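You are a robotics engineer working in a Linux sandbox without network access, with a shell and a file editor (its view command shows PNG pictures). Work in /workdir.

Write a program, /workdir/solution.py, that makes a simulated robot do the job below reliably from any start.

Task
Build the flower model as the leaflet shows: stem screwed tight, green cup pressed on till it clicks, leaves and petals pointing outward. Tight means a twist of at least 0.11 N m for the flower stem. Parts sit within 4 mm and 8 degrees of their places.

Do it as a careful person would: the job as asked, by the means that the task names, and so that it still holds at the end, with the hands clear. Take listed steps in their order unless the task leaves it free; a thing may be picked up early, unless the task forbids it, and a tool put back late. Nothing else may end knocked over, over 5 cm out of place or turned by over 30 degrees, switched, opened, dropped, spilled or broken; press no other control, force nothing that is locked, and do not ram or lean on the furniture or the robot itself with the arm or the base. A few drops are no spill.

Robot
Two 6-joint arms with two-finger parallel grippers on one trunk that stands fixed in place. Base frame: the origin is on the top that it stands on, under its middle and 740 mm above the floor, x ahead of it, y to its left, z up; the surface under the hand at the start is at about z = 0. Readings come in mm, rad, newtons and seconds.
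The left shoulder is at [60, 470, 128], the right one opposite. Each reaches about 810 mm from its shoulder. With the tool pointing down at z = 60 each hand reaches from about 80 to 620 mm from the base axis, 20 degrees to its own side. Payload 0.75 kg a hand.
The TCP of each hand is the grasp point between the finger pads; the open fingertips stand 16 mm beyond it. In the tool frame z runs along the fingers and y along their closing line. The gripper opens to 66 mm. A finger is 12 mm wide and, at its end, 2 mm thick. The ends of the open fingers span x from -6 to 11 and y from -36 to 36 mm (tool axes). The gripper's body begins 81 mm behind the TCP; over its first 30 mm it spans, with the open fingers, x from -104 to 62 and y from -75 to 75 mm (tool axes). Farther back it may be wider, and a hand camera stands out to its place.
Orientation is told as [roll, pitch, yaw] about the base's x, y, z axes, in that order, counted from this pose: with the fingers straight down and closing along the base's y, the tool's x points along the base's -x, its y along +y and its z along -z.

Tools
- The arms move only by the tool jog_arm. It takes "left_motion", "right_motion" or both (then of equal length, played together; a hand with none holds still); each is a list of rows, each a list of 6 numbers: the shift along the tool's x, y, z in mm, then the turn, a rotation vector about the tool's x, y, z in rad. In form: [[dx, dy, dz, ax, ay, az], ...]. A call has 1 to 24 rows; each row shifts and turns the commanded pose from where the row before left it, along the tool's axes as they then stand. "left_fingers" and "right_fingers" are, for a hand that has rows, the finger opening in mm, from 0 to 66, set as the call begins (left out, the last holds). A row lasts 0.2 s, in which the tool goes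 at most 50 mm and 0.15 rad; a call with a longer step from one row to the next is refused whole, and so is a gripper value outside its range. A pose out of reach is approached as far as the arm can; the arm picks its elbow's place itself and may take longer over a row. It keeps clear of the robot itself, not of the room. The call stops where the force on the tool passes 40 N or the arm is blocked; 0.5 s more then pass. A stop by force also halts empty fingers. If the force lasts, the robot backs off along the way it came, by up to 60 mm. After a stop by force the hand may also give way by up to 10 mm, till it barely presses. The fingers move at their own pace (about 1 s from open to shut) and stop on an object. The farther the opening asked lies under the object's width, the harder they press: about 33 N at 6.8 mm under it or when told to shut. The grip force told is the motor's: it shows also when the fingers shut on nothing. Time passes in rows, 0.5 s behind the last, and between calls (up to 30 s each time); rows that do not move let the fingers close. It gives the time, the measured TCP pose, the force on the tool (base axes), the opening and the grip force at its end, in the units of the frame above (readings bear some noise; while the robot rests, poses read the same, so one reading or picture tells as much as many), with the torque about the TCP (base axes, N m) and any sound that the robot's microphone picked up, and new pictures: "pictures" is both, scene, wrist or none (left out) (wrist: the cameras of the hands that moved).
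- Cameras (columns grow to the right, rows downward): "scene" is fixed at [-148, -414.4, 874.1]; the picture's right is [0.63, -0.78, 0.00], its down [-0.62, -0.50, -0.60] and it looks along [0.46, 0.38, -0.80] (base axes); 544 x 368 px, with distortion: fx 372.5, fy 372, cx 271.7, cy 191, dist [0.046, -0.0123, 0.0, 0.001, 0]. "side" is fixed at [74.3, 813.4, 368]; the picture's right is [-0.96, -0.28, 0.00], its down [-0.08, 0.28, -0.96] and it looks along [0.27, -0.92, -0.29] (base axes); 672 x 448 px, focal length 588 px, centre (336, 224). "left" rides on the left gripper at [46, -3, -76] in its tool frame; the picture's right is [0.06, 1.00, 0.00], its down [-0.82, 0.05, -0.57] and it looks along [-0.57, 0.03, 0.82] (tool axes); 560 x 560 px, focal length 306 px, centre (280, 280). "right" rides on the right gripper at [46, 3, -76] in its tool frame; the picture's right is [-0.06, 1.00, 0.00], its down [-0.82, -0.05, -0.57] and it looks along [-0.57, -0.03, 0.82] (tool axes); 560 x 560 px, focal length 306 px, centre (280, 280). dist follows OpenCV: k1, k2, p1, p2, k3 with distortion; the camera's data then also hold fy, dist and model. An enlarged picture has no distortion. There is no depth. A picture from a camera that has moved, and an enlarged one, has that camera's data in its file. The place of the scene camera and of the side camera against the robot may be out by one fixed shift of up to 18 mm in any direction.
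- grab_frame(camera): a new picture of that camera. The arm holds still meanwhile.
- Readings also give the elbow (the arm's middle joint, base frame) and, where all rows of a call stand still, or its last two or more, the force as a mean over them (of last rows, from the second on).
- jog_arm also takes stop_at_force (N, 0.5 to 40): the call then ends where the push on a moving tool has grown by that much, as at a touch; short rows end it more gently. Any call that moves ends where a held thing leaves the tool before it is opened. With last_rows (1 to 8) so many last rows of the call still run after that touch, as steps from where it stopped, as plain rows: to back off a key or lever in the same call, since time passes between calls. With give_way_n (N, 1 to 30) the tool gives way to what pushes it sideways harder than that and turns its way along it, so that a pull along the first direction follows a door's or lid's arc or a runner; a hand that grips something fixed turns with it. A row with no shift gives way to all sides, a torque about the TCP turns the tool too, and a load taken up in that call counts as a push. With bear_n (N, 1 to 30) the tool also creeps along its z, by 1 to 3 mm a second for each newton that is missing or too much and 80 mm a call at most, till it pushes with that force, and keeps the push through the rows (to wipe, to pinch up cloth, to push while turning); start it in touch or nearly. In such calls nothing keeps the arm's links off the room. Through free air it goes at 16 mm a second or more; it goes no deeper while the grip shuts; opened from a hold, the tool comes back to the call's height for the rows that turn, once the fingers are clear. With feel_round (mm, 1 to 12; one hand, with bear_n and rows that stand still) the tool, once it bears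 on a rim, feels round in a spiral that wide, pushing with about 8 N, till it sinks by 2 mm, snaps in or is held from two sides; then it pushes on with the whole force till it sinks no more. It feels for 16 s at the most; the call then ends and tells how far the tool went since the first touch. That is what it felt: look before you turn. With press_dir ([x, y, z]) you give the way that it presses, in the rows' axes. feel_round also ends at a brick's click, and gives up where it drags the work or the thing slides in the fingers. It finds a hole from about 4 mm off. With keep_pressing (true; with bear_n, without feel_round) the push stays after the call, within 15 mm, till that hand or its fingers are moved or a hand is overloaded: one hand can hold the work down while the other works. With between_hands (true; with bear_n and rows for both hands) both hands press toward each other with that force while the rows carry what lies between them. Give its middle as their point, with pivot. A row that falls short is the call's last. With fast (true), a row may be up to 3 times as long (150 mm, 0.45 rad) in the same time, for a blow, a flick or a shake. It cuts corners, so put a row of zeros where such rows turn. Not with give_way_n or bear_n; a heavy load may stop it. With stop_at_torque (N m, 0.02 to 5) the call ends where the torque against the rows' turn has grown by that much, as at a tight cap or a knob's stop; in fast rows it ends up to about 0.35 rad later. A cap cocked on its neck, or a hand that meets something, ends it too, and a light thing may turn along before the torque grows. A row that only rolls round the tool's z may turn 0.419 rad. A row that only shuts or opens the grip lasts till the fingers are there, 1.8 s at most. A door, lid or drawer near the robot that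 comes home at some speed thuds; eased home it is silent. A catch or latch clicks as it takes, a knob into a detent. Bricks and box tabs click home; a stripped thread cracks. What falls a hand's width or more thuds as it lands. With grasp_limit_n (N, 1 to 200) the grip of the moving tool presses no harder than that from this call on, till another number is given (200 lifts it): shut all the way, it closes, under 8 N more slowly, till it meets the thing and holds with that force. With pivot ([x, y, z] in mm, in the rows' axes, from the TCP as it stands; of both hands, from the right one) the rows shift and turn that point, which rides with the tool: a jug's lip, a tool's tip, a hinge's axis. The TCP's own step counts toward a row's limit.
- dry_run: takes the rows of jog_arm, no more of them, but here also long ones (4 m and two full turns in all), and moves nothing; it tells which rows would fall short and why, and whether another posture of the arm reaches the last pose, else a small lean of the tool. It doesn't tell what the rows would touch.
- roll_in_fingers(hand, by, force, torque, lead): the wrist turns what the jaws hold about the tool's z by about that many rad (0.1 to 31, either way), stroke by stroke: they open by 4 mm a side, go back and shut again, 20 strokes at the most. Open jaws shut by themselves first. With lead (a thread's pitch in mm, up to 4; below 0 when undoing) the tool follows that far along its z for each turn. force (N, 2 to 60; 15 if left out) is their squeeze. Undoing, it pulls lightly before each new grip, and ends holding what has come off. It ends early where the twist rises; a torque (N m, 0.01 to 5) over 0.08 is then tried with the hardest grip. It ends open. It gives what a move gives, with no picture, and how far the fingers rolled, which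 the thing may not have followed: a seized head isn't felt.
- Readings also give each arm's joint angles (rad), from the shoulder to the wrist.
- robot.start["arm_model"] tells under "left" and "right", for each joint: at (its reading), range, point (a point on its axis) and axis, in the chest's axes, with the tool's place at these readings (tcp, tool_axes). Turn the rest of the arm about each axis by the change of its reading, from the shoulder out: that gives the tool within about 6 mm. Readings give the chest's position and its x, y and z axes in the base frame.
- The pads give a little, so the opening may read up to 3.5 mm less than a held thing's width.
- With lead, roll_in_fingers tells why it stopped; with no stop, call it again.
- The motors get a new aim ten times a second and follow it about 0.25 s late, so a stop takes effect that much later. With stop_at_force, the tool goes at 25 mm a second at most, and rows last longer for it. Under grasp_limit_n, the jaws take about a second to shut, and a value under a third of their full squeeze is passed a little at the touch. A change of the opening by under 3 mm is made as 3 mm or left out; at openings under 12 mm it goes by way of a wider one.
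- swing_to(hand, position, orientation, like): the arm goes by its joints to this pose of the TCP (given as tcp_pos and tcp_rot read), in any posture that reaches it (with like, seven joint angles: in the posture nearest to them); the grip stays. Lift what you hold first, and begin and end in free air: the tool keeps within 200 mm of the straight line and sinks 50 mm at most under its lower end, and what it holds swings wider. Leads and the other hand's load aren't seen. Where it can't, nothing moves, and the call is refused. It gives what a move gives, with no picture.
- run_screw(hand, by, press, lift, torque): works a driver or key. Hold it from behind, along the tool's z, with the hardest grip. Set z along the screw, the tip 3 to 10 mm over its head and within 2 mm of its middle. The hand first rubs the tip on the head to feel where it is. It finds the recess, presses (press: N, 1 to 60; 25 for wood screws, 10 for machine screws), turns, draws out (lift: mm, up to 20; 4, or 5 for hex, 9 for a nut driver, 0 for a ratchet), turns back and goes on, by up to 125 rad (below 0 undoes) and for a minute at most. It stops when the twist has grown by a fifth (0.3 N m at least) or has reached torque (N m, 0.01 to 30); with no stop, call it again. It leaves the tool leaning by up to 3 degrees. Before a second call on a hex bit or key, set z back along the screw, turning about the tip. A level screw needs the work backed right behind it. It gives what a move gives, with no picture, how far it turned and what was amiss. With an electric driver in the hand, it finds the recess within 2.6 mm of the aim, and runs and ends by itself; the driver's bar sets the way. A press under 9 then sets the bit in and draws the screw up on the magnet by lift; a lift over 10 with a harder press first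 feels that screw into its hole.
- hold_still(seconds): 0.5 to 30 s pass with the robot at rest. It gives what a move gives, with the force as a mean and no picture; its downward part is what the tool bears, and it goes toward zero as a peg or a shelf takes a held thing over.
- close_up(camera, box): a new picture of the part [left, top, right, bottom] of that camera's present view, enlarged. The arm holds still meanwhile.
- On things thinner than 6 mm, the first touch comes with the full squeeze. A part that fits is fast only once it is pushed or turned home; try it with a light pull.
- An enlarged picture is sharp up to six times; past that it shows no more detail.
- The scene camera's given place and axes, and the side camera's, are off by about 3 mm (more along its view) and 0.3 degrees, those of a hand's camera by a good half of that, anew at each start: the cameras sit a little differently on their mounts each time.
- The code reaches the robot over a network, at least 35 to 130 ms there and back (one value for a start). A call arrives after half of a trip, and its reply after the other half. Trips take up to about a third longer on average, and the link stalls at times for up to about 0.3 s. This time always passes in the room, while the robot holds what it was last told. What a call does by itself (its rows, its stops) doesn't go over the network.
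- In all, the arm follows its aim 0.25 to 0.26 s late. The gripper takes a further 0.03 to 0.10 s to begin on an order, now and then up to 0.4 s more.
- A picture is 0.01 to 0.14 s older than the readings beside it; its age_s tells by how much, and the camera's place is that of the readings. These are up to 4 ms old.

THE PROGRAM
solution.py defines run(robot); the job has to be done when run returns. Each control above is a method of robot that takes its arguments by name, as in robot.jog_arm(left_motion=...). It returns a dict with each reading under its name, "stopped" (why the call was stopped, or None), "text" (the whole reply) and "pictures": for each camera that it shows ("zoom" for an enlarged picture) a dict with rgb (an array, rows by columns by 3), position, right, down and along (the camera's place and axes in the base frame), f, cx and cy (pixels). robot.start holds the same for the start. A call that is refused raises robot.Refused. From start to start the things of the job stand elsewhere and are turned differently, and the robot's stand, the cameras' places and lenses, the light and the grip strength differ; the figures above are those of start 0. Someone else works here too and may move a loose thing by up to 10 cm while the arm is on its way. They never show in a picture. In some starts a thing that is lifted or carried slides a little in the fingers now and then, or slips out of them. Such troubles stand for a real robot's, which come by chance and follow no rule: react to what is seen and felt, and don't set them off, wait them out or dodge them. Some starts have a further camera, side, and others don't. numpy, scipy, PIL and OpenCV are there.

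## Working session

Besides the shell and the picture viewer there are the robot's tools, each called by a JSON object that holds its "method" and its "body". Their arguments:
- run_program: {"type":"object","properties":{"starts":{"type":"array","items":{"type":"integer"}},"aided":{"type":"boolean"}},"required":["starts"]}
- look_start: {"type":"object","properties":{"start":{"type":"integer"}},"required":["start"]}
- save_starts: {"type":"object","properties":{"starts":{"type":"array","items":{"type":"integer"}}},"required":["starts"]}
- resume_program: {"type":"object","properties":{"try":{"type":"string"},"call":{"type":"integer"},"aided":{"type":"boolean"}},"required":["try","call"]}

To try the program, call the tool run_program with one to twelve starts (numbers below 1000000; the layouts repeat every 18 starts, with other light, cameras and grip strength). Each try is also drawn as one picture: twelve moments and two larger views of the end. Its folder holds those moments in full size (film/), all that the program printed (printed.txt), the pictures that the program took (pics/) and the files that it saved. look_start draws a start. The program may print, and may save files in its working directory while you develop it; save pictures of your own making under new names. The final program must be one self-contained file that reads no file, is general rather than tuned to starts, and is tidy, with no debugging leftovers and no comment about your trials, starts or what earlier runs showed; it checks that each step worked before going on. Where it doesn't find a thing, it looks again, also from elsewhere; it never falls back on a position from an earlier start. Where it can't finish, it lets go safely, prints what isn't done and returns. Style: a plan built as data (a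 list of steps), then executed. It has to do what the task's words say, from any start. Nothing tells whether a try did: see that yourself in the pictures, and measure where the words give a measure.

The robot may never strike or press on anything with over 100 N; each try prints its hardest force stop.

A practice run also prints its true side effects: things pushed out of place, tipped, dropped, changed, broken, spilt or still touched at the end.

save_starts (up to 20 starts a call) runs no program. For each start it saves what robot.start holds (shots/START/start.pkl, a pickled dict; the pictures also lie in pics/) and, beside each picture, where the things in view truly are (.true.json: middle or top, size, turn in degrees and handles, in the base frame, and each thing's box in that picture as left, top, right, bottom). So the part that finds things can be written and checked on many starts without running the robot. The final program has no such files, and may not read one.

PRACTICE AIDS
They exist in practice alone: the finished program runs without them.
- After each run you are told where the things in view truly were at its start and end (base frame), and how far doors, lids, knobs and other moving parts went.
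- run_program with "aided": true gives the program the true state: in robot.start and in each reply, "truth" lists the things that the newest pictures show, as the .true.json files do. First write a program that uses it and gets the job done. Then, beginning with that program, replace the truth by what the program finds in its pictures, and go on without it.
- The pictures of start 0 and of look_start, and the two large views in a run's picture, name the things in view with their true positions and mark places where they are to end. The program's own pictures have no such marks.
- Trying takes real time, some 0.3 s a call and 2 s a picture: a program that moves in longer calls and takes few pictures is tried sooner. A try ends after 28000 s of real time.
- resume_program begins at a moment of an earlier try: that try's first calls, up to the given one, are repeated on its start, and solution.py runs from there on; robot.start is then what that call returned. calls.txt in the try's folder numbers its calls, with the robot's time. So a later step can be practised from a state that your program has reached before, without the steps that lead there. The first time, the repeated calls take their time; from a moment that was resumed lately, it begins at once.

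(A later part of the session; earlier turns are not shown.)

```bash
cd /workdir && ls runs/085_start133 | grep -v "pkl"; ls runs/080_start100; cat dev/hook.py | head -70; cat src/c_parts.py
```

```text
calls.log
calls.txt
film
film.png
o0004_held.jpg
o0005_base.jpg
o0008_base.jpg
o0010_base.jpg
o0012_base.jpg
o0014_base.jpg
o0017_base.jpg
o0019_base.jpg
o0022_held.jpg
o0023_base.jpg
o0026_base.jpg
o0027_cup.jpg
o0029_base.jpg
o0031_base.jpg
o0033_base.jpg
o0036_base.jpg
o0038_base.jpg
o0040_cup.jpg
o0042_cup.jpg
o0044_cup.jpg
o0048_petal.jpg
o0051_leaf.jpg
o0052_leaf.jpg
o0053_stem.jpg
o0054_petal.jpg
o0055_petal.jpg
o0056_stamen.jpg
o0057_stamen.jpg
o0060_pistil.jpg
o0061_stamen.jpg
o0062_stamen.jpg
o0065_stamen.jpg
o0072_petal.jpg
o0073_petal.jpg
o0082_stem.jpg
o0085_stem.jpg
o0092_stem.jpg
o0094_base.jpg
o0096_stem.jpg
o0115_stem.jpg
o0118_base.jpg
o0226_base.jpg
o0227_stem.jpg
o0230_leaf.jpg
o0233_leaf.jpg
o0239_held.jpg
o0242_stalk.jpg
o0244_held.jpg
o0263_leaf.jpg
o0266_leaf.jpg
o0269_leaf.jpg
o0275_held.jpg
o0280_stalk.jpg
o0282_held.jpg
o0285_held.jpg
o0291_leaf.jpg
o0296_leaf.jpg
o0299_leaf.jpg
o0306_held.jpg
o0309_stalk.jpg
o0311_held.jpg
o0328_leaf.jpg
o0331_stalk.jpg
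o0334_cup.jpg
o0337_cup.jpg
o0342_cup.jpg
o0347_cup.jpg
o0349_stalk.jpg
o0352_cup.jpg
o0355_cup.jpg
o0362_cup.jpg
o0365_cup.jpg
o0381_cup.jpg
o0383_cup.jpg
o0385_cup.jpg
o0399_cup.jpg
o0403_petal.jpg
o0406_petal.jpg
o0411_held.jpg
o0414_cup.jpg
o0416_held.jpg
o0438_petal.jpg
o0442_petal.jpg
o0445_petal.jpg
o0453_held.jpg
o0456_cup.jpg
o0458_held.jpg
o0460_held.jpg
o0462_held.jpg
o0475_petal.jpg
o0478_petal.jpg
o0481_petal.jpg
o0488_held.jpg
o0491_cup.jpg
o0493_held.jpg
o0511_petal.jpg
o0514_petal.jpg
o0517_petal.jpg
o0525_held.jpg
o0530_petal.jpg
o0533_petal.jpg
o0536_petal.jpg
o0541_held.jpg
o0544_cup.jpg
o0546_held.jpg
o0561_petal.jpg
o0565_petal.jpg
o0568_petal.jpg
o0575_held.jpg
o0578_held.jpg
o0584_petal.jpg
o0587_petal.jpg
o0590_petal.jpg
o0594_held.jpg
o0598_cup.jpg
o0600_held.jpg
o0614_petal.jpg
o0618_pistil.jpg
o0621_pistil.jpg
o0628_pistil.jpg
o0633_pistil.jpg
o0639_pistil.jpg
o0643_pistil.jpg
o0646_pistil.jpg
o0651_pistil.jpg
o0656_cup.jpg
o0658_pistil.jpg
o0673_pistil.jpg
o0677_stamen.jpg
o0680_stamen.jpg
o0687_stamen.jpg
o0690_cup.jpg
o0692_stamen.jpg
o0694_stamen.jpg
o0708_stamen.jpg
o0711_stamen.jpg
o0714_stamen.jpg
o0720_stamen.jpg
o0723_cup.jpg
o0725_stamen.jpg
o0738_stamen.jpg
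o0741_stamen.jpg
o0744_stamen.jpg
o0750_stamen.jpg
o0753_cup.jpg
o0755_stamen.jpg
o0769_stamen.jpg
o0772_stamen.jpg
o0775_stamen.jpg
o0783_stamen.jpg
o0787_cup.jpg
o0789_stamen.jpg
o0803_stamen.jpg
o0807_stamen.jpg
o0810_stamen.jpg
o0816_stamen.jpg
o0819_cup.jpg
o0821_stamen.jpg
o0823_stamen.jpg
o0825_stamen.jpg
o0847_cup.jpg
o0849_stamen.jpg
o0871_cup.jpg
o0873_stamen.jpg
o0903_cup.jpg
o0905_stamen.jpg
o0942_cup.jpg
o0944_stamen.jpg
o0964_cup.jpg
o0966_stamen.jpg
o0985_cup.jpg
o0987_stamen.jpg
o1017_cup.jpg
o1019_stamen.jpg
o1032_stamen.jpg
o1034_stalk.jpg
o1035_leaf.jpg
o1036_leaf.jpg
o1038_cup.jpg
o1039_petal.jpg
o1040_petal.jpg
o1041_stamen.jpg
o1042_stamen.jpg
o1043_pistil.jpg
o1044_stamen.jpg
o1045_stamen.jpg
o1046_stamen.jpg
o1047_petal.jpg
o1048_petal.jpg
o1049_petal.jpg
pics
printed.txt
solution.py
trace.txt
calls.txt
film
film.png
pics
printed.txt
solution.py
"""dev hooks: trace of fits with overlays, state saving"""
exec(open('/workdir/dev/env.py').read())
import io
_fit=fit;TR=open('trace.txt','w');RB=[None];LAST=[None]
KN={id(getattr(k,a)):k.name for k in(TRAY,BOARD,BASE,CUP,STEM,LEAF,PETAL,PISTIL,STAMEN) for a in('shape','bare')};KN[id(STALK)]='stalk'
def tr(*a): print(RB[0].n if RB[0] else 0,*a,file=TR,flush=True)
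def fit(pictures,shape,T,*a,**k):
    f=_fit(pictures,shape,T,*a,**k);c=sys._getframe(1).f_code.co_name
    if c not in('identify','scan') and RB[0]:
        n=RB[0].n;nm=KN.get(id(shape),'held');key=(n,nm)
        if LAST[0] is None or LAST[0][0]!=key or f.score>LAST[0][1]:
            LAST[0]=(key,f.score);d=gap_between(T,f.pose)
            tr(' fit',c,nm,'%.2f'%f.score,f.seen,f.pose[:3,3].round(1),'tilt %.1f'%(math.acos(min(1,f.pose[2,2]))/DEG),'d',d[:3].round(1),(d[3:]/DEG).round(1))
            if len(pictures)==1: cv2.imwrite(f'o{n:04d}_{nm}.jpg',overlay(pictures[0],[(shape,f.pose)]))
    return f
CL=('Arm','Thing','Table','Bearings','Scout','Builder')
def dump(b,name=None):
    R=RB[0];ids={};out=[]
    def enc(o):
        if isinstance(o,Kind): return ('K',o.name)
        if isinstance(o,Logged): return ('R',)
        if type(o).__name__ in CL:
            if id(o) not in ids:
                ids[id(o)]=len(out);out.append(None);out[ids[id(o)]]=(type(o).__name__,{k:enc(v) for k,v in o.__dict__.items() if k!='reply'})
            return ('O',ids[id(o)])
        if isinstance(o,list): return ('L',[enc(x) for x in o])
        return ('V',o)
    enc(b);st={**R.start,'pictures':{k:{**v,'rgb':v['rgb']} for k,v in R.start['pictures'].items() if k in('left','right')}}
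    if not os.path.exists('start.pkl'): pickle.dump(st,open('start.pkl','wb'))
    pickle.dump((R.n,out),open(f'state{R.n:04d}.pkl','wb'));tr('STATE',name)
EDGES={2:-561,9:-561,1:-557,7:-657,10:-657,17:-609,0:-653,3:-649}
def load(run,n,robot=None):
    st=pickle.load(open(f'/workdir/runs/{run}/start.pkl','rb'));n,out=pickle.load(open(f'/workdir/runs/{run}/state{n:04d}.pkl','rb'))
    R=None
    if robot: R=RB[0]=Logged(robot,st);R.n=n
    objs=[object.__new__(globals()['Builder' if c=='Scout' and 'Builder' in globals() else c]) for c,_ in out]
    KK={k.name:k for k in(TRAY,BOARD,BASE,*PARTS)}
    def dec(e): return KK[e[1]] if e[0]=='K' else R if e[0]=='R' else objs[e[1]] if e[0]=='O' else [dec(x) for x in e[1]] if e[0]=='L' else e[1]
    for o,(c,d) in zip(objs,out): o.__dict__.update({k:dec(v) for k,v in d.items()})
    for t in objs[0].table.things: t.__dict__.setdefault('fast',t.kind is STEM and t.seat is not None);t.__dict__.setdefault('tries',[]);t.__dict__.setdefault('hints',[]);t.__dict__.setdefault('gripped',put(inv(t.local),PADS)[2]);t.__dict__.setdefault('width',t.kind.grips[0].width if t.kind.grips else 0)
    objs[0].table.__dict__.setdefault('edge',EDGES.get(int(run.split('start')[1])%18,-545))
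    if robot:
        for a in objs[0].arms: a.read(robot.start);a.clicked=False
    return objs[0]
MID={'petal':[40,0,13],'leaf':[44,0,20.5],'stamen':[0,0,21],'pistil':[0,0,25],'stem':[0,0,58.5],'cup':[0,0,-11],'base':[0,0,-6]}
def check(b,st):
    th={}
    for f in glob.glob(f'/workdir/shots/{st%18}/pics/*.true.json'):
        for t in json.load(open(f))['things']: th[(t['name'],tuple(t['centre']))]=t
    s=''
    for t in b.table.things:
        k=t.kind
        if k.name not in MID: s+=f' {k.name}{t.pose[:2,3].round()}/{heading(t.pose[:3,0])/DEG:.1f}';continue
        p=put(t.pose,MID[k.name]);c=min((x for x in th.values() if k.name in x['name']),key=lambda x:norm(p-x['centre']))
        s+=f" {k.name[:4]}({','.join('%.0f'%x for x in p-c['centre'])}"+(f" t{math.acos(min(1,t.pose[2,2]))/DEG-c['tilt']:.0f} y{wrap(heading(t.pose[:3,0])/DEG-c['yaw'],360):.0f}" if k in(PETAL,LEAF) else '')+')'
    return s+' missing '+str([k.name for k in b.missing()])
def startno(): return int(os.getcwd().split('start')[-1])
def guarded(b,f):
    try: f()
    except Exception:
        dump(b,'crash');raise
_run=run
def go_on(robot,run,n,first,last=99,attempts=3):
    global ATTEMPTS
    ATTEMPTS=attempts;b=load(run,n,robot);names=[s.name for s in PLAN];k=[i for i,x in enumerate(names) if first in x][0]
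    def f():
        for s in PLAN[k:k+last]:
            if not carry_out(b,s): break
    guarded(b,f);return b
def whole(robot,attempts=4):


# ----------------------------------------------------------------------------
# The kit. A part's origin is where it sits on its seat; z is up, x is along a blade.
# ----------------------------------------------------------------------------
def slot_mark(T):
    return moved(T, decal(oblong(3.3, 7.3, 0.02), "hole"))


def base_shapes():
    body = lathe([(65, -BASE_THICK), (65.7, -3), (65.1, -0.8), (63.5, 0)], "slate", n=48)
    stud = lathe([(3.9, 0), (3.9, 11), (3.1, 12)], "steel")
    label = moved(shift(47, 0, 0), decal(oblong(6.05, 26.05, 0.1), "label"))
    return Shape(body, stud, label, *map(slot_mark, LEAF_SEATS)), Shape(label)


def tray_shape():
    holders = [(x, y, 17, 12) for x, y in ((-85, 356), (0, 356), (85, 356), (-45, 236), (45, 236), (50, -265.5),
                                           (115, -265.5))] + [(-28, -291, 14, 14), (-93, -250, 11, 100.5)]
    return Shape(decal(oblong(*TRAY_HALF, 0), "felt"),
                 loft([oblong(*(TRAY_HALF + 5), z) for z in (-TRAY_TOP, -0.1)], "blank"),
                 *(moved(shift(x, y, 0), loft([oblong(hx, hy, z) for z in (0, 15)], "wood"))
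                   for x, y, hx, hy in holders))


def cup_shape():
    fifth = ((63.0, 0), (62.55, 18), (75.8, 34.3), (76.5, 36), (75.8, 37.7), (62.55, 54))
    rim = np.array([rot(Z * (72 * k + a) * DEG) @ X * r for k in range(5) for r, a in fifth])
    return Shape(loft([rim - 15 * Z, rim], "green side", ("green side", "green")),
                 lathe([(16, -CUP_FOOT), (16, -23), (60, -15.1)], "blank"),
                 lathe([(14, 0), (14, BOSS)], "blank", ("blank", "lime"), 24),
                 decal(circle(5.3, BOSS + 0.02), "hole"), *map(slot_mark, PETAL_SEATS),
                 *(moved(T, decal(circle(3.3, 0.02, 16), "hole")) for T in STAMEN_SEATS))


def bladed_shapes(stations, block_paint, blade_paint):
    """A block with a tab and a blade. Stations are x, z and half width."""
    block = loft([oblong(4 + r, 7 + r, z, r) for r, z in ((0.5, 0.1), (1.5, 0.7), (2, 2), (2, 17), (1.5, 18.3),
                                                          (0.5, 18.9))], block_paint)
    across = np.linspace(-1, 1, 7)
    tops = [np.c_[np.full(7, x), w * across, z + 0.007 * (w * across) ** 2] for x, z, w in stations]
    blade = loft([np.vstack([top - 2.7 * Z, top[::-1]]) for top in tops], blade_paint)
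    tab = loft([oblong(2.7, 6.8, z) for z in (-14, 0.5)], block_paint)
    bare = Shape(block, blade)
    return Shape(block, blade, tab), bare, bare


def turned_shapes(profile, paints, *firsts):
    """A round part: whole, and from each of these points of its profile on."""
    return [Shape(lathe(profile[k:], paints[k:])) for k in (0, *firsts)]


def finger_shape(gap):
    pieces = []
    for side in (1, -1):
        rings = []
        for z, back, front, inner, outer in ((-62, -29.7, 23.2, 7.9, 39.5), (16, -1.4, 8.45, -0.05, 2.15)):
            low, high = sorted((side * (gap / 2 + inner), side * (gap / 2 + outer)))
            rings.append([[front, high, z], [back, high, z], [back, low, z], [front, low, z]])
        pieces.append(loft(rings, "finger", ("blank", "finger")))
        pieces.append(moved(shift(14, side * (gap / 2 + 42), 0),
                            loft([oblong(14, 30, z) for z in (-66, -47)], "blank")))
    return Shape(*pieces)


def grip(z, yaw=0.0, lean=0.0, x=0.0):
    """The tool's pose in a part's frame, with the middle of the fingertips at (x, 0, z). Angles are degrees."""
    return tool_pose([x, 0, z], yaw * DEG, lean * DEG) @ shift(-TIPS)


def blade_grips(behind, over):
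    """On the block's sides, the camera behind the block or over the blade. The hand leans toward the blade by these."""
    return [Grip(grip(5 + 0.15 * max(out - 10, 0), yaw, out if yaw else -out, -0.1 * max(out - 5, 0)), 14.0,
                 0.6 * bool(yaw) + (out / 30) ** 2) for yaw, outward in ((0, behind), (180, over)) for out in outward]


def awkward_grips():
    """From behind on the block of a blade that lies on its back; on the neck of one whose block is out of reach."""
    return ([Grip(grip(13, yaw, -lean if yaw else lean), 14.0, 6 + (lean - 140) / 10 + bool(yaw))
             for yaw in (0, 180) for lean in range(140, 165, 4)]
            + [Grip(grip(z, yaw, out if yaw else -out, x), width, 4 + x / 5 + (out / 40) ** 2)
               for x, z, width in ((4, 11, 17), (13, 12, 25), (21, 16, 34)) for yaw in (0, 180)
               for out in range(-60, 31, 10)])


def round_grips(z, width, leans, cost=0.0, yaws=(0,)):
    return [Grip(grip(z + (z < 5) * 5.5 * math.sin(lean * DEG), yaw, lean), width, cost + (lean / 35) ** 2 + 0.3 * (lean < 0))
            for lean in leans for yaw in yaws]


class Kind:
    """bare: the shape without what a seat hides. patch: the piece that has the telling paint.
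    depth: how far it sinks into or onto its seat. period: the turn about z after which it is the same, or 0.
    rests: roll and pitch (degrees) in which it may be found, and how high its lowest point is then.
    grips: those by which it can be seated. other_grips only serve to lay it down anew."""

    def __init__(self, name, count, shapes, paint, depth, period, rests, grips=(), other_grips=()):
        self.name, self.count, self.paint, self.depth, self.period = name, count, paint, depth, period
        self.shape, self.bare, self.patch = shapes
        self.rests, self.grips, self.all_grips = rests, grips, [*grips, *other_grips]
        self.spins = [turn(Z, a * DEG) for a in range(0, 360, period or 15)]
        self.cloud = self.shape.cloud(5.0 if self.shape.radius < 100 else 12.0)


Grip = namedtuple("Grip", "tool width cost")
TIPS, PADS = np.array([3.5, 0, 16]), np.array([3.5, 0, 11])
TRAY_HALF = np.array([149.5, 375])
TRAY_TOP, BASE_THICK, STEM_SHOULDER, CUP_FOOT, BOSS = 8.0, 24.0, 105.0, 36.5, 14.5
STEM_FOOT, BLOCK_WIDTH, SOFT = 0.3, 18.0, 0.75
LEVEL_LEANS = (70, 85, 100, -70, -85, -100)
CUP_TOP = STEM_FOOT + STEM_SHOULDER + CUP_FOOT
LEAF_SEATS = [turn(Z, a * DEG) @ shift(40, 0, 0) for a in (70, -70)]
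PETAL_SEATS = [turn(Z, 72 * k * DEG) @ shift(51, 0, 0) for k in range(5)]
STAMEN_SEATS = [turn(Z, (72 * k + 36) * DEG) @ shift(34, 0, 0) for k in range(5)]

TRAY = Kind("tray", 1, [tray_shape()] * 3, "felt", 0, 360, ())
BOARD = Kind("leaflet", 1, [Shape(moved(turn(Y, -60 * DEG) @ shift(153, 0, 0), decal(oblong(153, 212, 0), "paper")))] * 3,
             "paper", 0, 360, ())
BASE = Kind("base", 1, [base_shapes()[k] for k in (0, 0, 1)], "label", 0, 360, [(0, 0, 0)])
CUP = Kind("cup", 1, [cup_shape()] * 3, "green", 12, 72, [(0, 0, 0), (0, 22, 0)],
           round_grips(1.5, 28, (0, 10, 20, 30), yaws=range(0, 72, 12)))
STEM = Kind("stem", 1, turned_shapes([(13, 0), (13, 21), (9.5, 41.5), (9, STEM_SHOULDER), (5, STEM_SHOULDER + 0.01),
                                      (5, 116), (4, 117)], ["green"] * 6, 0, 0), "green", 12, 0,
            [(0, 0, 0), (0, 92, 0)], round_grips(65, 18.5, (0, 15, 30, 45, 55)), round_grips(50, 18.5, LEVEL_LEANS))
LEAF = Kind("leaf", 2, bladed_shapes(
    [(5.5, 13.3, 8.1), (12.5, 18.1, 10.2), (19.6, 22.6, 13.9), (27.6, 27.4, 18.2), (36.4, 32.3, 21.3),
     (45.1, 36.9, 22.0), (54.0, 41.1, 20.9), (62.9, 44.8, 18.5), (71.6, 48.2, 14.9), (80.5, 51.1, 10.0),
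     (87.6, 53.1, 5.0), (93.7, 54.7, 0.5)], "green", "green"), "green", 14, 360,
    [(0, 3, 1), (0, 35, 0), (45, 30, 0), (-45, 30, 0), (180, -24, 0), (84, -15, 0), (-84, -15, 0)],
    blade_grips((20, 25), (4, 9, 14, 20, 25)), blade_grips(range(-75, 26, 15), range(-75, 26, 15)) + awkward_grips())
PETAL = Kind("petal", 5, bladed_shapes(
    [(5.5, 12.9, 7.9), (13.5, 16.5, 10.5), (21.7, 20.0, 15.0), (29.7, 23.1, 20.2), (37.7, 25.9, 24.9),
     (45.8, 28.6, 28.7), (53.8, 31.0, 30.8), (62.0, 33.1, 30.8), (68.3, 34.5, 28.9), (74.0, 35.7, 25.6),
     (78.8, 36.6, 20.9), (82.8, 37.3, 14.6), (85.3, 37.6, 7.7), (86.1, 37.7, 2.1)], "magenta", "pink"), "pink", 14, 360,
    [(0, 3, 1), (0, 26, 0), (40, 22, 0), (-40, 22, 0), (180, -18, 0), (84, -20, 0), (-84, -20, 0)],
    blade_grips(range(-40, 21, 10), range(-40, 21, 10)),
    blade_grips(range(-70, 21, 15), range(-70, 21, 15)) + awkward_grips())
PISTIL = Kind("pistil", 1, turned_shapes(
    [(4, -14), (5, -13), (5, 0), (8, 0.01), (12.2, 5.3), (13, 15), (9, 24), (4, 30), (4, 48.7), (8, 52.7), (8, 61.8),
     (5.4, 64)], ["lime"] * 11, 3, 0), "lime", 14, 0, [(0, 0, 0), (0, 96, 0)],
    round_grips(7, 26, (0, 15, 30, 40, 50, 58, -15, -30, -40, -50)),
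    round_grips(12, 26, LEVEL_LEANS) + round_grips(57, 16, LEVEL_LEANS, 5))
STAMEN = Kind("stamen", 5, turned_shapes(
    [(2, -14), (3, -13), (3, 0), (5.2, 0.01), (5.2, 2.9), (2.8, 2.91), (2.8, 36), (6.4, 38.5), (6.8, 45), (6.45, 52.2),
     (3, 56)], ["cream"] * 6 + ["yellow"] * 4, 3, 6), "yellow", 14, 0, [(0, 0, 1), (0, 89, 0)],
    round_grips(40, 13.6, (0, 10, 20, 30, 40, 50, -15, -30, -45)) + round_grips(45, 13.6, (5, 15, 45, 52, 58, -40, -52), 1),
    round_grips(45, 13.6, LEVEL_LEANS) + round_grips(14, 5.6, LEVEL_LEANS, 5))
STALK = Shape(*(moved(T, (shape.points, shape.faces, shape.paint))
                for T, shape in ((np.eye(4), BASE.shape), (shift(0, 0, STEM_FOOT), STEM.shape))))
```

```bash
cd /workdir && python3 - <<'E'
import cv2,numpy as np
R='runs/085_start133/'
ims=[cv2.imread(R+f) for f in ['o0783_stamen.jpg','o0816_stamen.jpg','o0825_stamen.jpg','o0849_stamen.jpg','o0987_stamen.jpg','o1019_stamen.jpg']]
ims=[cv2.resize(i,(480,480)) for i in ims]
cv2.imwrite('v/a.png',np.vstack([np.hstack(ims[:3]),np.hstack(ims[3:])]))
E
cat src/j_handle.py src/l_plan.py
```

```text
# ----------------------------------------------------------------------------
# Taking parts up and laying them down.
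# ----------------------------------------------------------------------------
# How a part may have moved in the fingers: turns about the tool's x and y (degrees), slides along its x and z.
SLIPS = [(0, 0, 0, 0), (0, 0, 0, 6), (0, 12, 0, 0), (0, -12, 0, 0), (6, 0, 0, 0), (-6, 0, 0, 0), (0, 0, 5, 3),
         (0, 0, -5, 3), (0, 12, 0, 6), (0, -12, 0, 6), (0, 25, 0, 3), (0, -25, 0, 3), (0, 0, 0, 12), (0, 40, 0, 3),
         (0, -40, 0, 3)]


def centred(kind, local):
    """How a part that lay so between the open fingers sits in them once they have shut."""
    pad = put(inv(local), PADS)
    axis = local[:3, 1] if kind.period == 360 else local[:3, 2]
    goal = Y * np.sign(axis[1]) if kind.period == 360 else axis * [1, 0, 1]
    pad = pad * [1, 0, 1] if kind.period == 360 else pad * Z
    at = put(local, pad)
    return shift(at * [1, 0, 1]) @ pose(swing(axis, goal)) @ shift(-at) @ local


def squashed(thing, gap):
    """The shape of a held part: leaves and petals are soft, and narrow as far as the fingers have closed."""
    shape, across = thing.kind.shape, thing.local[1]
    if thing.kind not in (LEAF, PETAL):
        return shape
    share = np.clip((gap + 1.1) / max(thing.width, BLOCK_WIDTH), SOFT, 1)
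    points = shape.points - (1 - share) * np.outer(shape.points @ across[:3] + across[3], across[:3])
    return Shape((points, shape.faces, shape.paint))


def in_fingers(picture, shape, T, tool, sway):
    """Fit a held shape that was at T, and may sway by some degrees toward a finger. Small changes are the likelier."""
    pad = tool @ shift(PADS)
    pivot, turns = (inv(T) @ pad)[:3, 3], np.array([sway, 8, sway]) * DEG
    best = still = fit([picture], shape, T, 1.5, belief(T, 0.25, 0.5 * DEG, tool, pivot))
    if still.score > 0.82:
        return still

    def merit(found):
        slide = (put(found.pose, pivot) - pad[:3, 3]) * [3, 3, 1]
        return (found.score - 0.4) * found.seen - norm(gap_between(T, found.pose)[3:]) / DEG / 2 - norm(slide)

    for shifts, (roll, pitch, x, z) in [(0.4, SLIPS[0])] + [((2, 0.4, 2), slip) for slip in SLIPS]:
        start = pad @ shift(x, 0, z) @ turn(X, roll * DEG) @ turn(Y, pitch * DEG) @ inv(pad) @ T
        found = fit([picture], shape, start, 4, belief(start, shifts, turns, tool, pivot))
        if found.score > still.score + 0.1 and merit(found) > merit(best):
            best = found
        if best.score > 0.92:
            break
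    return best


class Handler(Scout):
    def steer(self, arm, T, step=20.0, **options):
        """A straight move. Where something is in the way, the arm goes back."""
        start = arm.pose
        if not arm.move(T, step, **options):
            raise Setback(f"the {arm.side} arm was stopped: {arm.reply['stopped']}")
        if arm.reply[arm.side + "_ft_force"][2] > 18:
            arm.move(start, step)
            raise Setback(f"something is in the {arm.side} hand's way")

    def grip_of(self, arm):
        """The grip in which the arm has its part."""
        thing = self.table.held(arm)
        return Grip(inv(thing.local), thing.width, 0.0)

    def holds(self, arm):
        return 0.62 * self.grip_of(arm).width < arm.gap < self.grip_of(arm).width + 6

    def line_up(self, plan):
        """Bring the open fingers round the part, looking at it on the way."""
        arm, thing, tool, opening = plan.arm, plan.thing, plan.tool, plan.opening
        self.go(arm, tool @ shift(0, 0, -APPROACH), opening)
        self.scan(arm)
        back = APPROACH
        for _ in range(6):
            if thing not in self.table.things or not self.sight(arm, thing, 6 if back == APPROACH else 3):
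                self.lose(thing, thing.middle)
                raise Setback(f"the {thing.kind.name} is not where it was")
            options = list(takings(thing.kind, thing.pose, plan.grip))
            turned = [norm(gap_between(tool, option[1])[3:]) for option in options]
            _, option = Room(self.table, arm, thing).stance(
                [option for option, angle in zip(options, turned) if angle < min(turned) + 1e-6], 0.05, -4)
            if option is None:
                raise Setback(f"the {thing.kind.name} cannot be taken as planned")
            change = gap_between(tool @ shift(TIPS), option[1] @ shift(TIPS))
            tool, opening = option[1], option[3]
            if norm(change[:3]) > 12 or norm(change[3:]) > 12 * DEG:
                back = APPROACH
                self.go(arm, tool @ shift(0, 0, -back), opening)
            elif back == APPROACH:
                self.steer(arm, tool @ shift(0, 0, -back), fingers=opening)
                back = 18.0
                self.steer(arm, tool @ shift(0, 0, -back), 10)
            else:
                arm.settle(tool @ shift(0, 0, -back), 1.2, 1)
                self.steer(arm, tool, 5)
                arm.settle(tool, 0.8, 2)
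                arm.settle(tool, 1.8, 2)
                if norm(gap_between(arm.pose, tool)[:3]) > 2 + 2 * len(thing.tries):
                    self.steer(arm, tool @ shift(0, 0, -APPROACH), 8)
                    raise Setback(f"the fingers do not get round the {thing.kind.name}")
                return
        raise Setback(f"the {thing.kind.name} is hard to make out")

    def take(self, plan):
        arm, thing = plan.arm, plan.thing
        thing.tries.append(plan.tool)
        self.line_up(plan)
        local = inv(arm.pose) @ thing.pose
        arm.fingers(0, grasp_limit_n=200)
        thing.host, thing.local, thing.hints = arm, centred(thing.kind, local), []
        thing.width, thing.gripped = plan.grip.width, put(inv(thing.local), PADS)[2]
        tr("TAKE", thing.kind.name, arm.side, "cost %.1f" % plan.cost, "lean %.0f" % (math.acos(-arm.pose[2, 2]) / DEG), "off", (gap_between(plan.grip.tool, inv(local)) * [1, 1, 1, 57, 57, 57]).round(1) if thing.kind.period == 360 else local[:3, 3].round(1), "gap", arm.gap)
        self.bearings.unmark(thing)
        for each in self.arms:
            each.clicked = False
        if not self.holds(arm):
            self.let_go(arm, plan.opening, -APPROACH * arm.pose[:3, 2])
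            raise Setback(f"the fingers missed the {thing.kind.name}")
        in_holder = thing.upright and thing.kind not in (STEM, CUP)
        self.steer(arm, shift(0, 0, 5 + in_holder * thing.kind.depth) @ arm.pose, 5)
        thing.tries.clear()
        self.examine(arm)

    def examine(self, arm):
        """See how the held part sits in the fingers. A large turn has to be seen clearly, and a long slide in two
        looks that agree. Tells whether the look has settled it."""
        thing = self.table.held(arm)
        if not self.holds(arm):
            raise Setback(f"the {thing.kind.name} has slipped out")
        picture = arm.look(put(thing.pose, thing.kind.shape.points), 10)
        tr_examine(picture, thing, arm)  # dev
        found = in_fingers(picture, squashed(thing, arm.gap), thing.pose, arm.pose, 1 if thing.kind.period else 4)
        local = inv(arm.pose) @ found.pose
        change = local @ inv(thing.local)
        agreed = any(np.abs(put(hint - local, [0 * Z, 2 * thing.kind.shape.middle])).max() < 2 for hint in thing.hints)
        likely = norm(put(change, PADS) - PADS) < 2.5 and (norm(rotvec(change)) < 9 * DEG or found.score > 0.85)
        settled = found.seen >= 20 and found.score > 0.65 and (agreed or likely)
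        tr("EXAMINED", int(agreed), round(found.score, 2), found.seen, (gap_between(thing.local, local) * [1, 1, 1, 57, 57, 57]).round(1), settled)
        thing.local, thing.hints = (local, []) if settled else (thing.local, thing.hints + [local])
        return settled

    def examine_at(self, arm, T):
        """Go to T with the held part and examine it: there, or else against another background."""
        inward = unit((arm.shoulder - T[:3, 3]) * [1, 1, 0])
        self.go(arm, T)
        settled = self.examine(arm)
        for offset in (110 * inward + 40 * Z, 200 * inward + 60 * Z):
            settled = settled or self.try_going(arm, shift(offset) @ T) and self.examine(arm)

    def let_go(self, arm, opening, way):
        thing = self.table.held(arm)
        if thing:
            thing.attach(None)
        arm.fingers(opening)
        self.steer(arm, shift(way) @ arm.pose, 8)

    def lose(self, thing, near):
        """The thing is not where it was thought to be: look for it."""
        if thing in self.table.things:
            self.forget(thing)
        self.search(thing.kind, near)

    def lay_down(self, arm, places):
        """Lay the held part at the best of these (cost, pose) places, and look where it has come to rest."""
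        thing = self.table.held(arm)
        tries = list(thing.tries)
        for looked in (False, True):
            _, option = Room(self.table, arm).stance(layings(thing.kind, places, self.grip_of(arm), tries), 0.06)
            if option is None:
                raise Setback(f"there is no place to lay the {thing.kind.name}")
            _, tool, out, opening, _ = option
            thing.tries.append(tool)
            self.go(arm, shift(0, 0, 24) @ tool)
            if not looked:
                self.examine(arm)
        self.steer(arm, shift(0, 0, 6) @ tool, 8)
        self.steer(arm, tool, 3)
        self.let_go(arm, opening, out)
        thing.tries.clear()
        if not self.sight(arm, thing, 8):
            self.lose(thing, thing.middle)

    def clear_seat(self, kind, seat):
        """Lay aside, well away from the flower, the other parts that one of this kind would touch in its seat."""
        table, top = self.table, self.table.one(BASE).pose @ shift(0, 0, CUP_TOP)
        tree = cKDTree(np.vstack([put(shift(0, 0, z) @ seat, kind.cloud) for z in (0, 10, 20)]))
        for thing in table.loose(*PARTS):
            if thing.kind is not kind and tree.query(put(thing.pose, thing.kind.cloud))[0].min() < 8:
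                places = [(cost, T) for cost, T in lay_bys(table, thing, top) if norm(T[:2, 3] - top[:2, 3]) > 220]
                relay = choose_relay(table, [thing], places)
                if relay:
                    self.take(relay)
                    self.lay_down(relay.arm, places)

    def make_ready(self, kind, seat):
        """A plan to take up a part of this kind so that it can be seated. If need be, one is first laid down anew."""
        table = self.table
        for thing in table.loose(kind):
            if kind in (LEAF, PETAL) and thing.pose[2, 2] < 0.7:  # few lie so: make sure from close by
                self.lose(thing, thing.middle)
        for _ in range(4):
            if not table.loose(kind):
                self.search(kind)
            things = [thing for thing in table.loose(kind) if norm(thing.pose[:3, 3] - seat[:3, 3]) < 20]
            things = things or table.loose(kind)
            if not things:
                raise Setback(f"no {kind.name} is to be seen")
            direct = choose(table, things, kind.grips, lambda room, grip: room.stance(seatings(kind, seat, grip))[0])
            if direct and direct.cost < 5:
                return direct
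            places = lay_bys(table, things[0], seat)
            relay = choose_relay(table, things, places)
            if direct and (not relay or direct.cost < relay.cost + 2):
                return direct
            if not relay:
                break
            self.take(relay)
            self.lay_down(relay.arm, places)
        for thing in table.loose(kind):
            self.lose(thing, thing.middle)
        raise Setback(f"no {kind.name} can be taken to its seat")


# ----------------------------------------------------------------------------
# The plan, in the leaflet's order.
# ----------------------------------------------------------------------------
Step = namedtuple("Step", "name action arguments", defaults=[()])
PLAN = [
    Step("find the base and the parts", Builder.look_round),
    Step("stand the stem on the base", Builder.fit_parts, (STEM, 1)),
    Step("screw the stem tight", Builder.screw),
    *(Step(f"put in leaf {k}", Builder.fit_parts, (LEAF, k)) for k in (1, 2)),
    Step("set the cup on the stem", Builder.fit_parts, (CUP, 1)),
    Step("press the cup till it clicks", Builder.press),
    *(Step(f"put in petal {k}", Builder.fit_parts, (PETAL, k)) for k in range(1, 6)),
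    Step("put in the pistil", Builder.fit_parts, (PISTIL, 1)),
    *(Step(f"put in stamen {k}", Builder.fit_parts, (STAMEN, k)) for k in range(1, 6)),
    Step("check the flower", Builder.inspect),
]
ATTEMPTS = 8


def carry_out(builder, step):
    """Tells whether the step could be done."""
    for setbacks in range(ATTEMPTS):
        try:
            if setbacks:
                builder.recover(setbacks)
            step.action(builder, *step.arguments)
            dump(builder, step.name)
            return True
        except (Setback, builder.arms[0].robot.Refused) as trouble:
            print(f"{step.name}: {trouble}")
            tr("SETBACK", trouble)
            dump(builder, "setback")
    return False


def run(robot):
    builder = Builder(robot)
    undone = list(PLAN)
    while undone and carry_out(builder, undone[0]):
        undone.pop(0)
    if not carry_out(builder, Step("take the hands clear", Builder.withdraw)):
        undone.append(Step("take the hands clear", None))
    print("Not done: " + "; ".join(step.name for step in undone) if undone else "The flower is built.")
```

View /workdir/v/a.png

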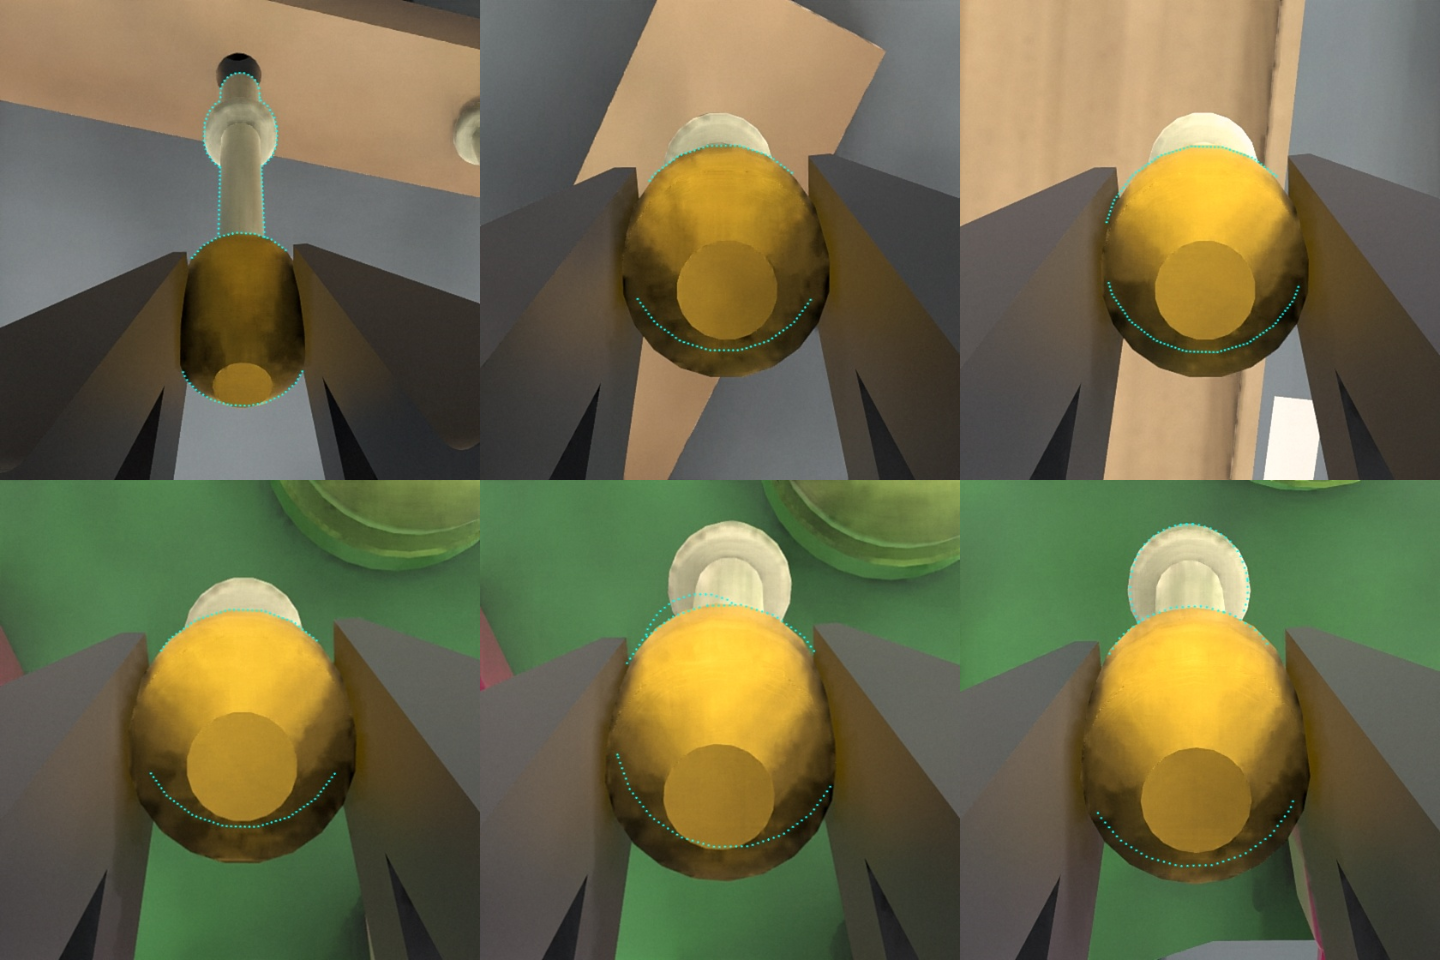

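```bash
cd /workdir && cat > dev/m_lean.py <<'E'
import glob,re,collections,math,sys
res=collections.defaultdict(list)
for f in sorted(glob.glob('/workdir/runs/0[6-9]*/trace.txt')):
    if f.split('/')[-2][:3]<(sys.argv[1] if len(sys.argv)>1 else '065'): continue
    cur=None
    for l in open(f):
        w=l.split()
        if len(w)<2: continue
        if w[1]=='TAKE':
            if cur and cur[2]: res[cur[:2]].append((cur[2],'X',f.split('/')[-2],cur[3]))
            cur=None
            if w[2] in('stamen','pistil'):
                x,y,z=map(float,re.findall(r'\[([^\]]*)\]',l)[0].split())
                cur=(w[2],int(round(math.degrees(math.atan2(x-3.5,z-16))/5)*5),0,w[0])
        elif w[1]=='over' and cur: cur=(*cur[:2],cur[2]+1,cur[3])
        elif w[1]=='SEATED' and cur and cur[2]:
            res[cur[:2]].append((cur[2],'',f.split('/')[-2],cur[3]));cur=None
for k in sorted(res):
    v=res[k];print(k,len(v),'first',sum(a[0]==1 and not a[1] for a in v),[a for a in v if a[0]>1 or a[1]][:8])
E
python3 dev/m_lean.py; cat src/h_choose.py
```

```text
('pistil', -55) 1 first 1 []
('pistil', -45) 2 first 2 []
('pistil', -40) 3 first 3 []
('pistil', -35) 4 first 4 []
('pistil', -30) 6 first 6 []
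('pistil', -25) 1 first 1 []
('pistil', 0) 1 first 1 []
('pistil', 5) 1 first 1 []
('pistil', 10) 3 first 3 []
('pistil', 15) 3 first 3 []
('pistil', 20) 4 first 4 []
('pistil', 25) 1 first 1 []
('pistil', 30) 6 first 6 []
('pistil', 35) 3 first 3 []
('pistil', 40) 1 first 1 []
('pistil', 45) 1 first 1 []
('pistil', 50) 1 first 1 []
('pistil', 55) 1 first 1 []
('stamen', -50) 2 first 2 []
('stamen', -45) 15 first 15 []
('stamen', -40) 2 first 2 []
('stamen', -30) 2 first 2 []
('stamen', -15) 5 first 3 [(2, 'X', '084_start115', '775'), (8, '', '085_start133', '814')]
('stamen', 10) 41 first 41 []
('stamen', 15) 11 first 11 []
('stamen', 20) 45 first 43 [(2, '', '081_start106', '708'), (2, '', '084_start114', '688')]
('stamen', 25) 2 first 2 []
('stamen', 30) 38 first 36 [(4, '', '074_start53', '779'), (5, '', '075_start81', '754')]
('stamen', 35) 1 first 1 []
('stamen', 40) 34 first 32 [(2, '', '068_start45', '802'), (2, '', '075_start81', '1007')]
('stamen', 45) 3 first 3 []
('stamen', 50) 20 first 20 []


# ----------------------------------------------------------------------------
# Choosing: which arm takes which part by which grip.
# ----------------------------------------------------------------------------
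Handling = namedtuple("Handling", "cost arm thing grip tool opening")
APPROACH = 45.0


def takings(kind, T, grip, slope=0.3):
    """Ways to bring open fingers to this grip on a part that lies at T. They point down by this slope at least."""
    for spin in kind.spins:
        tool = T @ spin @ grip.tool
        if tool[2, 2] < -slope:
            for spare, cost in ((18, 0), (11, 0.8)):
                yield cost + tool[2, 1] ** 2, tool, -APPROACH * tool[:3, 2], grip.width + spare, spin


def seatings(kind, seat, grip):
    """Ways to seat a part that is held by this grip."""
    return [(0, seat @ spin @ grip.tool, Z * (kind.depth + 12), grip.width + 8, spin) for spin in kind.spins]


def choose(table, things, grips, onward):
    """The best handling of one of these things, or None. onward(room, grip) is the cost of what follows."""
    best = Handling(math.inf, *[None] * 5)
    for arm in table.arms:
        near = [(thing, Room(table, arm, thing)) for thing in things if norm(thing.middle - arm.shoulder) < 800]
        room = Room(table, arm, *things[:len(things) == 1])
        for grip in sorted(grips, key=lambda each: each.cost):
            for thing, around in near:
                if grip.cost < best.cost:
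                    cost, option = around.stance(takings(thing.kind, thing.pose, grip))
                    cost += grip.cost + sum(1 + 3 * (norm(gap_between(T, option[1])[3:]) < 8 * DEG)
                                            for T in thing.tries if option)
                    if cost < best.cost:
                        cost += onward(room, grip)
                    if cost < best.cost:
                        best = Handling(cost, arm, thing, grip, option[1], option[3])
    return best if best.arm else None


def free_places(room, kind):
    """Poses in which a part could lie flat and clear of everything, in mixed order."""
    lying = turn(Y, kind.rests[0 if kind is CUP else 1][1] * DEG)
    lying = shift(-put(lying, kind.shape.middle) * [1, 1, 0] - Z * put(lying, kind.cloud)[:, 2].min()) @ lying
    for x, y, yaw in np.random.default_rng(0).uniform((60, -420, 0), (500, 420, 2 * math.pi), (8000, 3)):
        T = shift(x, y, 0) @ turn(Z, yaw) @ lying
        points = put(T, kind.cloud[::5])
        floor = room.table.floor(np.vstack([points + [8, 8, 0], points - [8, 8, 0]]))
        if not np.ptp(floor) and room.tree.query(points, distance_upper_bound=20)[0].min() > 18:
            yield shift(0, 0, np.max(floor)) @ T


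def lay_bys(table, thing, seat):
    """Places that the thing can be taken to its seat from: (cost, pose), cheapest first."""
    kind, places = thing.kind, []
    rooms = [Room(table, arm, thing) for arm in table.arms]
    endings = sorted(((grip.cost + room.stance(seatings(kind, seat, grip), 0.12)[0], room, grip)
                      for room in rooms for grip in kind.grips), key=lambda ending: ending[0])
    for T in free_places(rooms[0], kind):
        best = math.inf
        for cost, room, grip in endings:
            if cost < best and norm(T[:3, 3] - room.arm.shoulder) < 700:
                best = min(best, cost + room.stance(takings(kind, T, grip), 0.2)[0])
        if best < math.inf:
            places.append((best, T))
        if len(places) == (300 if kind.period else 40):
            break
    return sorted(places + on_end(thing, places), key=lambda place: place[0])


def on_end(thing, places):
    """These places with the part raised onto one end, for a grip that cannot lay it flat. Let go, it sinks down;
    a blade that is held on its back comes to lie the right way up."""
    kind, points, raised = thing.kind, thing.kind.shape.points, []
    if kind in (LEAF, PETAL):
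        end, more = points[np.argmax(points[:, 0])], 0 if thing.pose[2, 2] < 0 else 10
        pitches = {pitch: more + pitch / 10 + 25 * (pitch > 90) for pitch in (58, 66, 74, 82, 90, 140, 170)}
    else:
        end, pitches = Z * points[:, 2].min(), {} if kind is CUP else {60: 20, 45: 22, 30: 24}
    for cost, T in places:
        for pitch, more in pitches.items():
            U = T @ shift(end) @ turn(Y, (pitch - kind.rests[1][1]) * DEG) @ shift(-end)
            raised.append((cost + more, shift(0, 0, 2 + put(T, points)[:, 2].min() - put(U, points)[:, 2].min()) @ U))
    return raised


def layings(kind, places, grip, tries=()):
    """Ways to lay a part that is held by this grip at one of these places."""
    return [(cost + more + 3 * sum(norm(tool[:3, 3] - U[:3, 3]) < 80 for U in tries), tool, *rest)
            for cost, T in places for more, tool, *rest in takings(kind, T, grip, 0) if more < 0.1]


def choose_relay(table, things, places):
    """The best handling by which one of these things gets to one of these places, or None."""
    kind = things[0].kind
    return choose(table, things, kind.all_grips, lambda room, grip: room.stance(layings(kind, places, grip))[0])


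def seats(kind):
    """The kind's seats, in the frame of the base or, for what goes on it, of the cup."""
    return {STEM: [shift(0, 0, STEM_FOOT)], LEAF: LEAF_SEATS,
            CUP: [shift(0, 0, CUP_TOP) @ turn(Z, 36 * DEG)], PETAL: PETAL_SEATS,
            PISTIL: [shift(0, 0, BOSS)], STAMEN: STAMEN_SEATS}[kind]


def host_of(kind):
    return BASE if kind in (STEM, LEAF, CUP) else CUP
```

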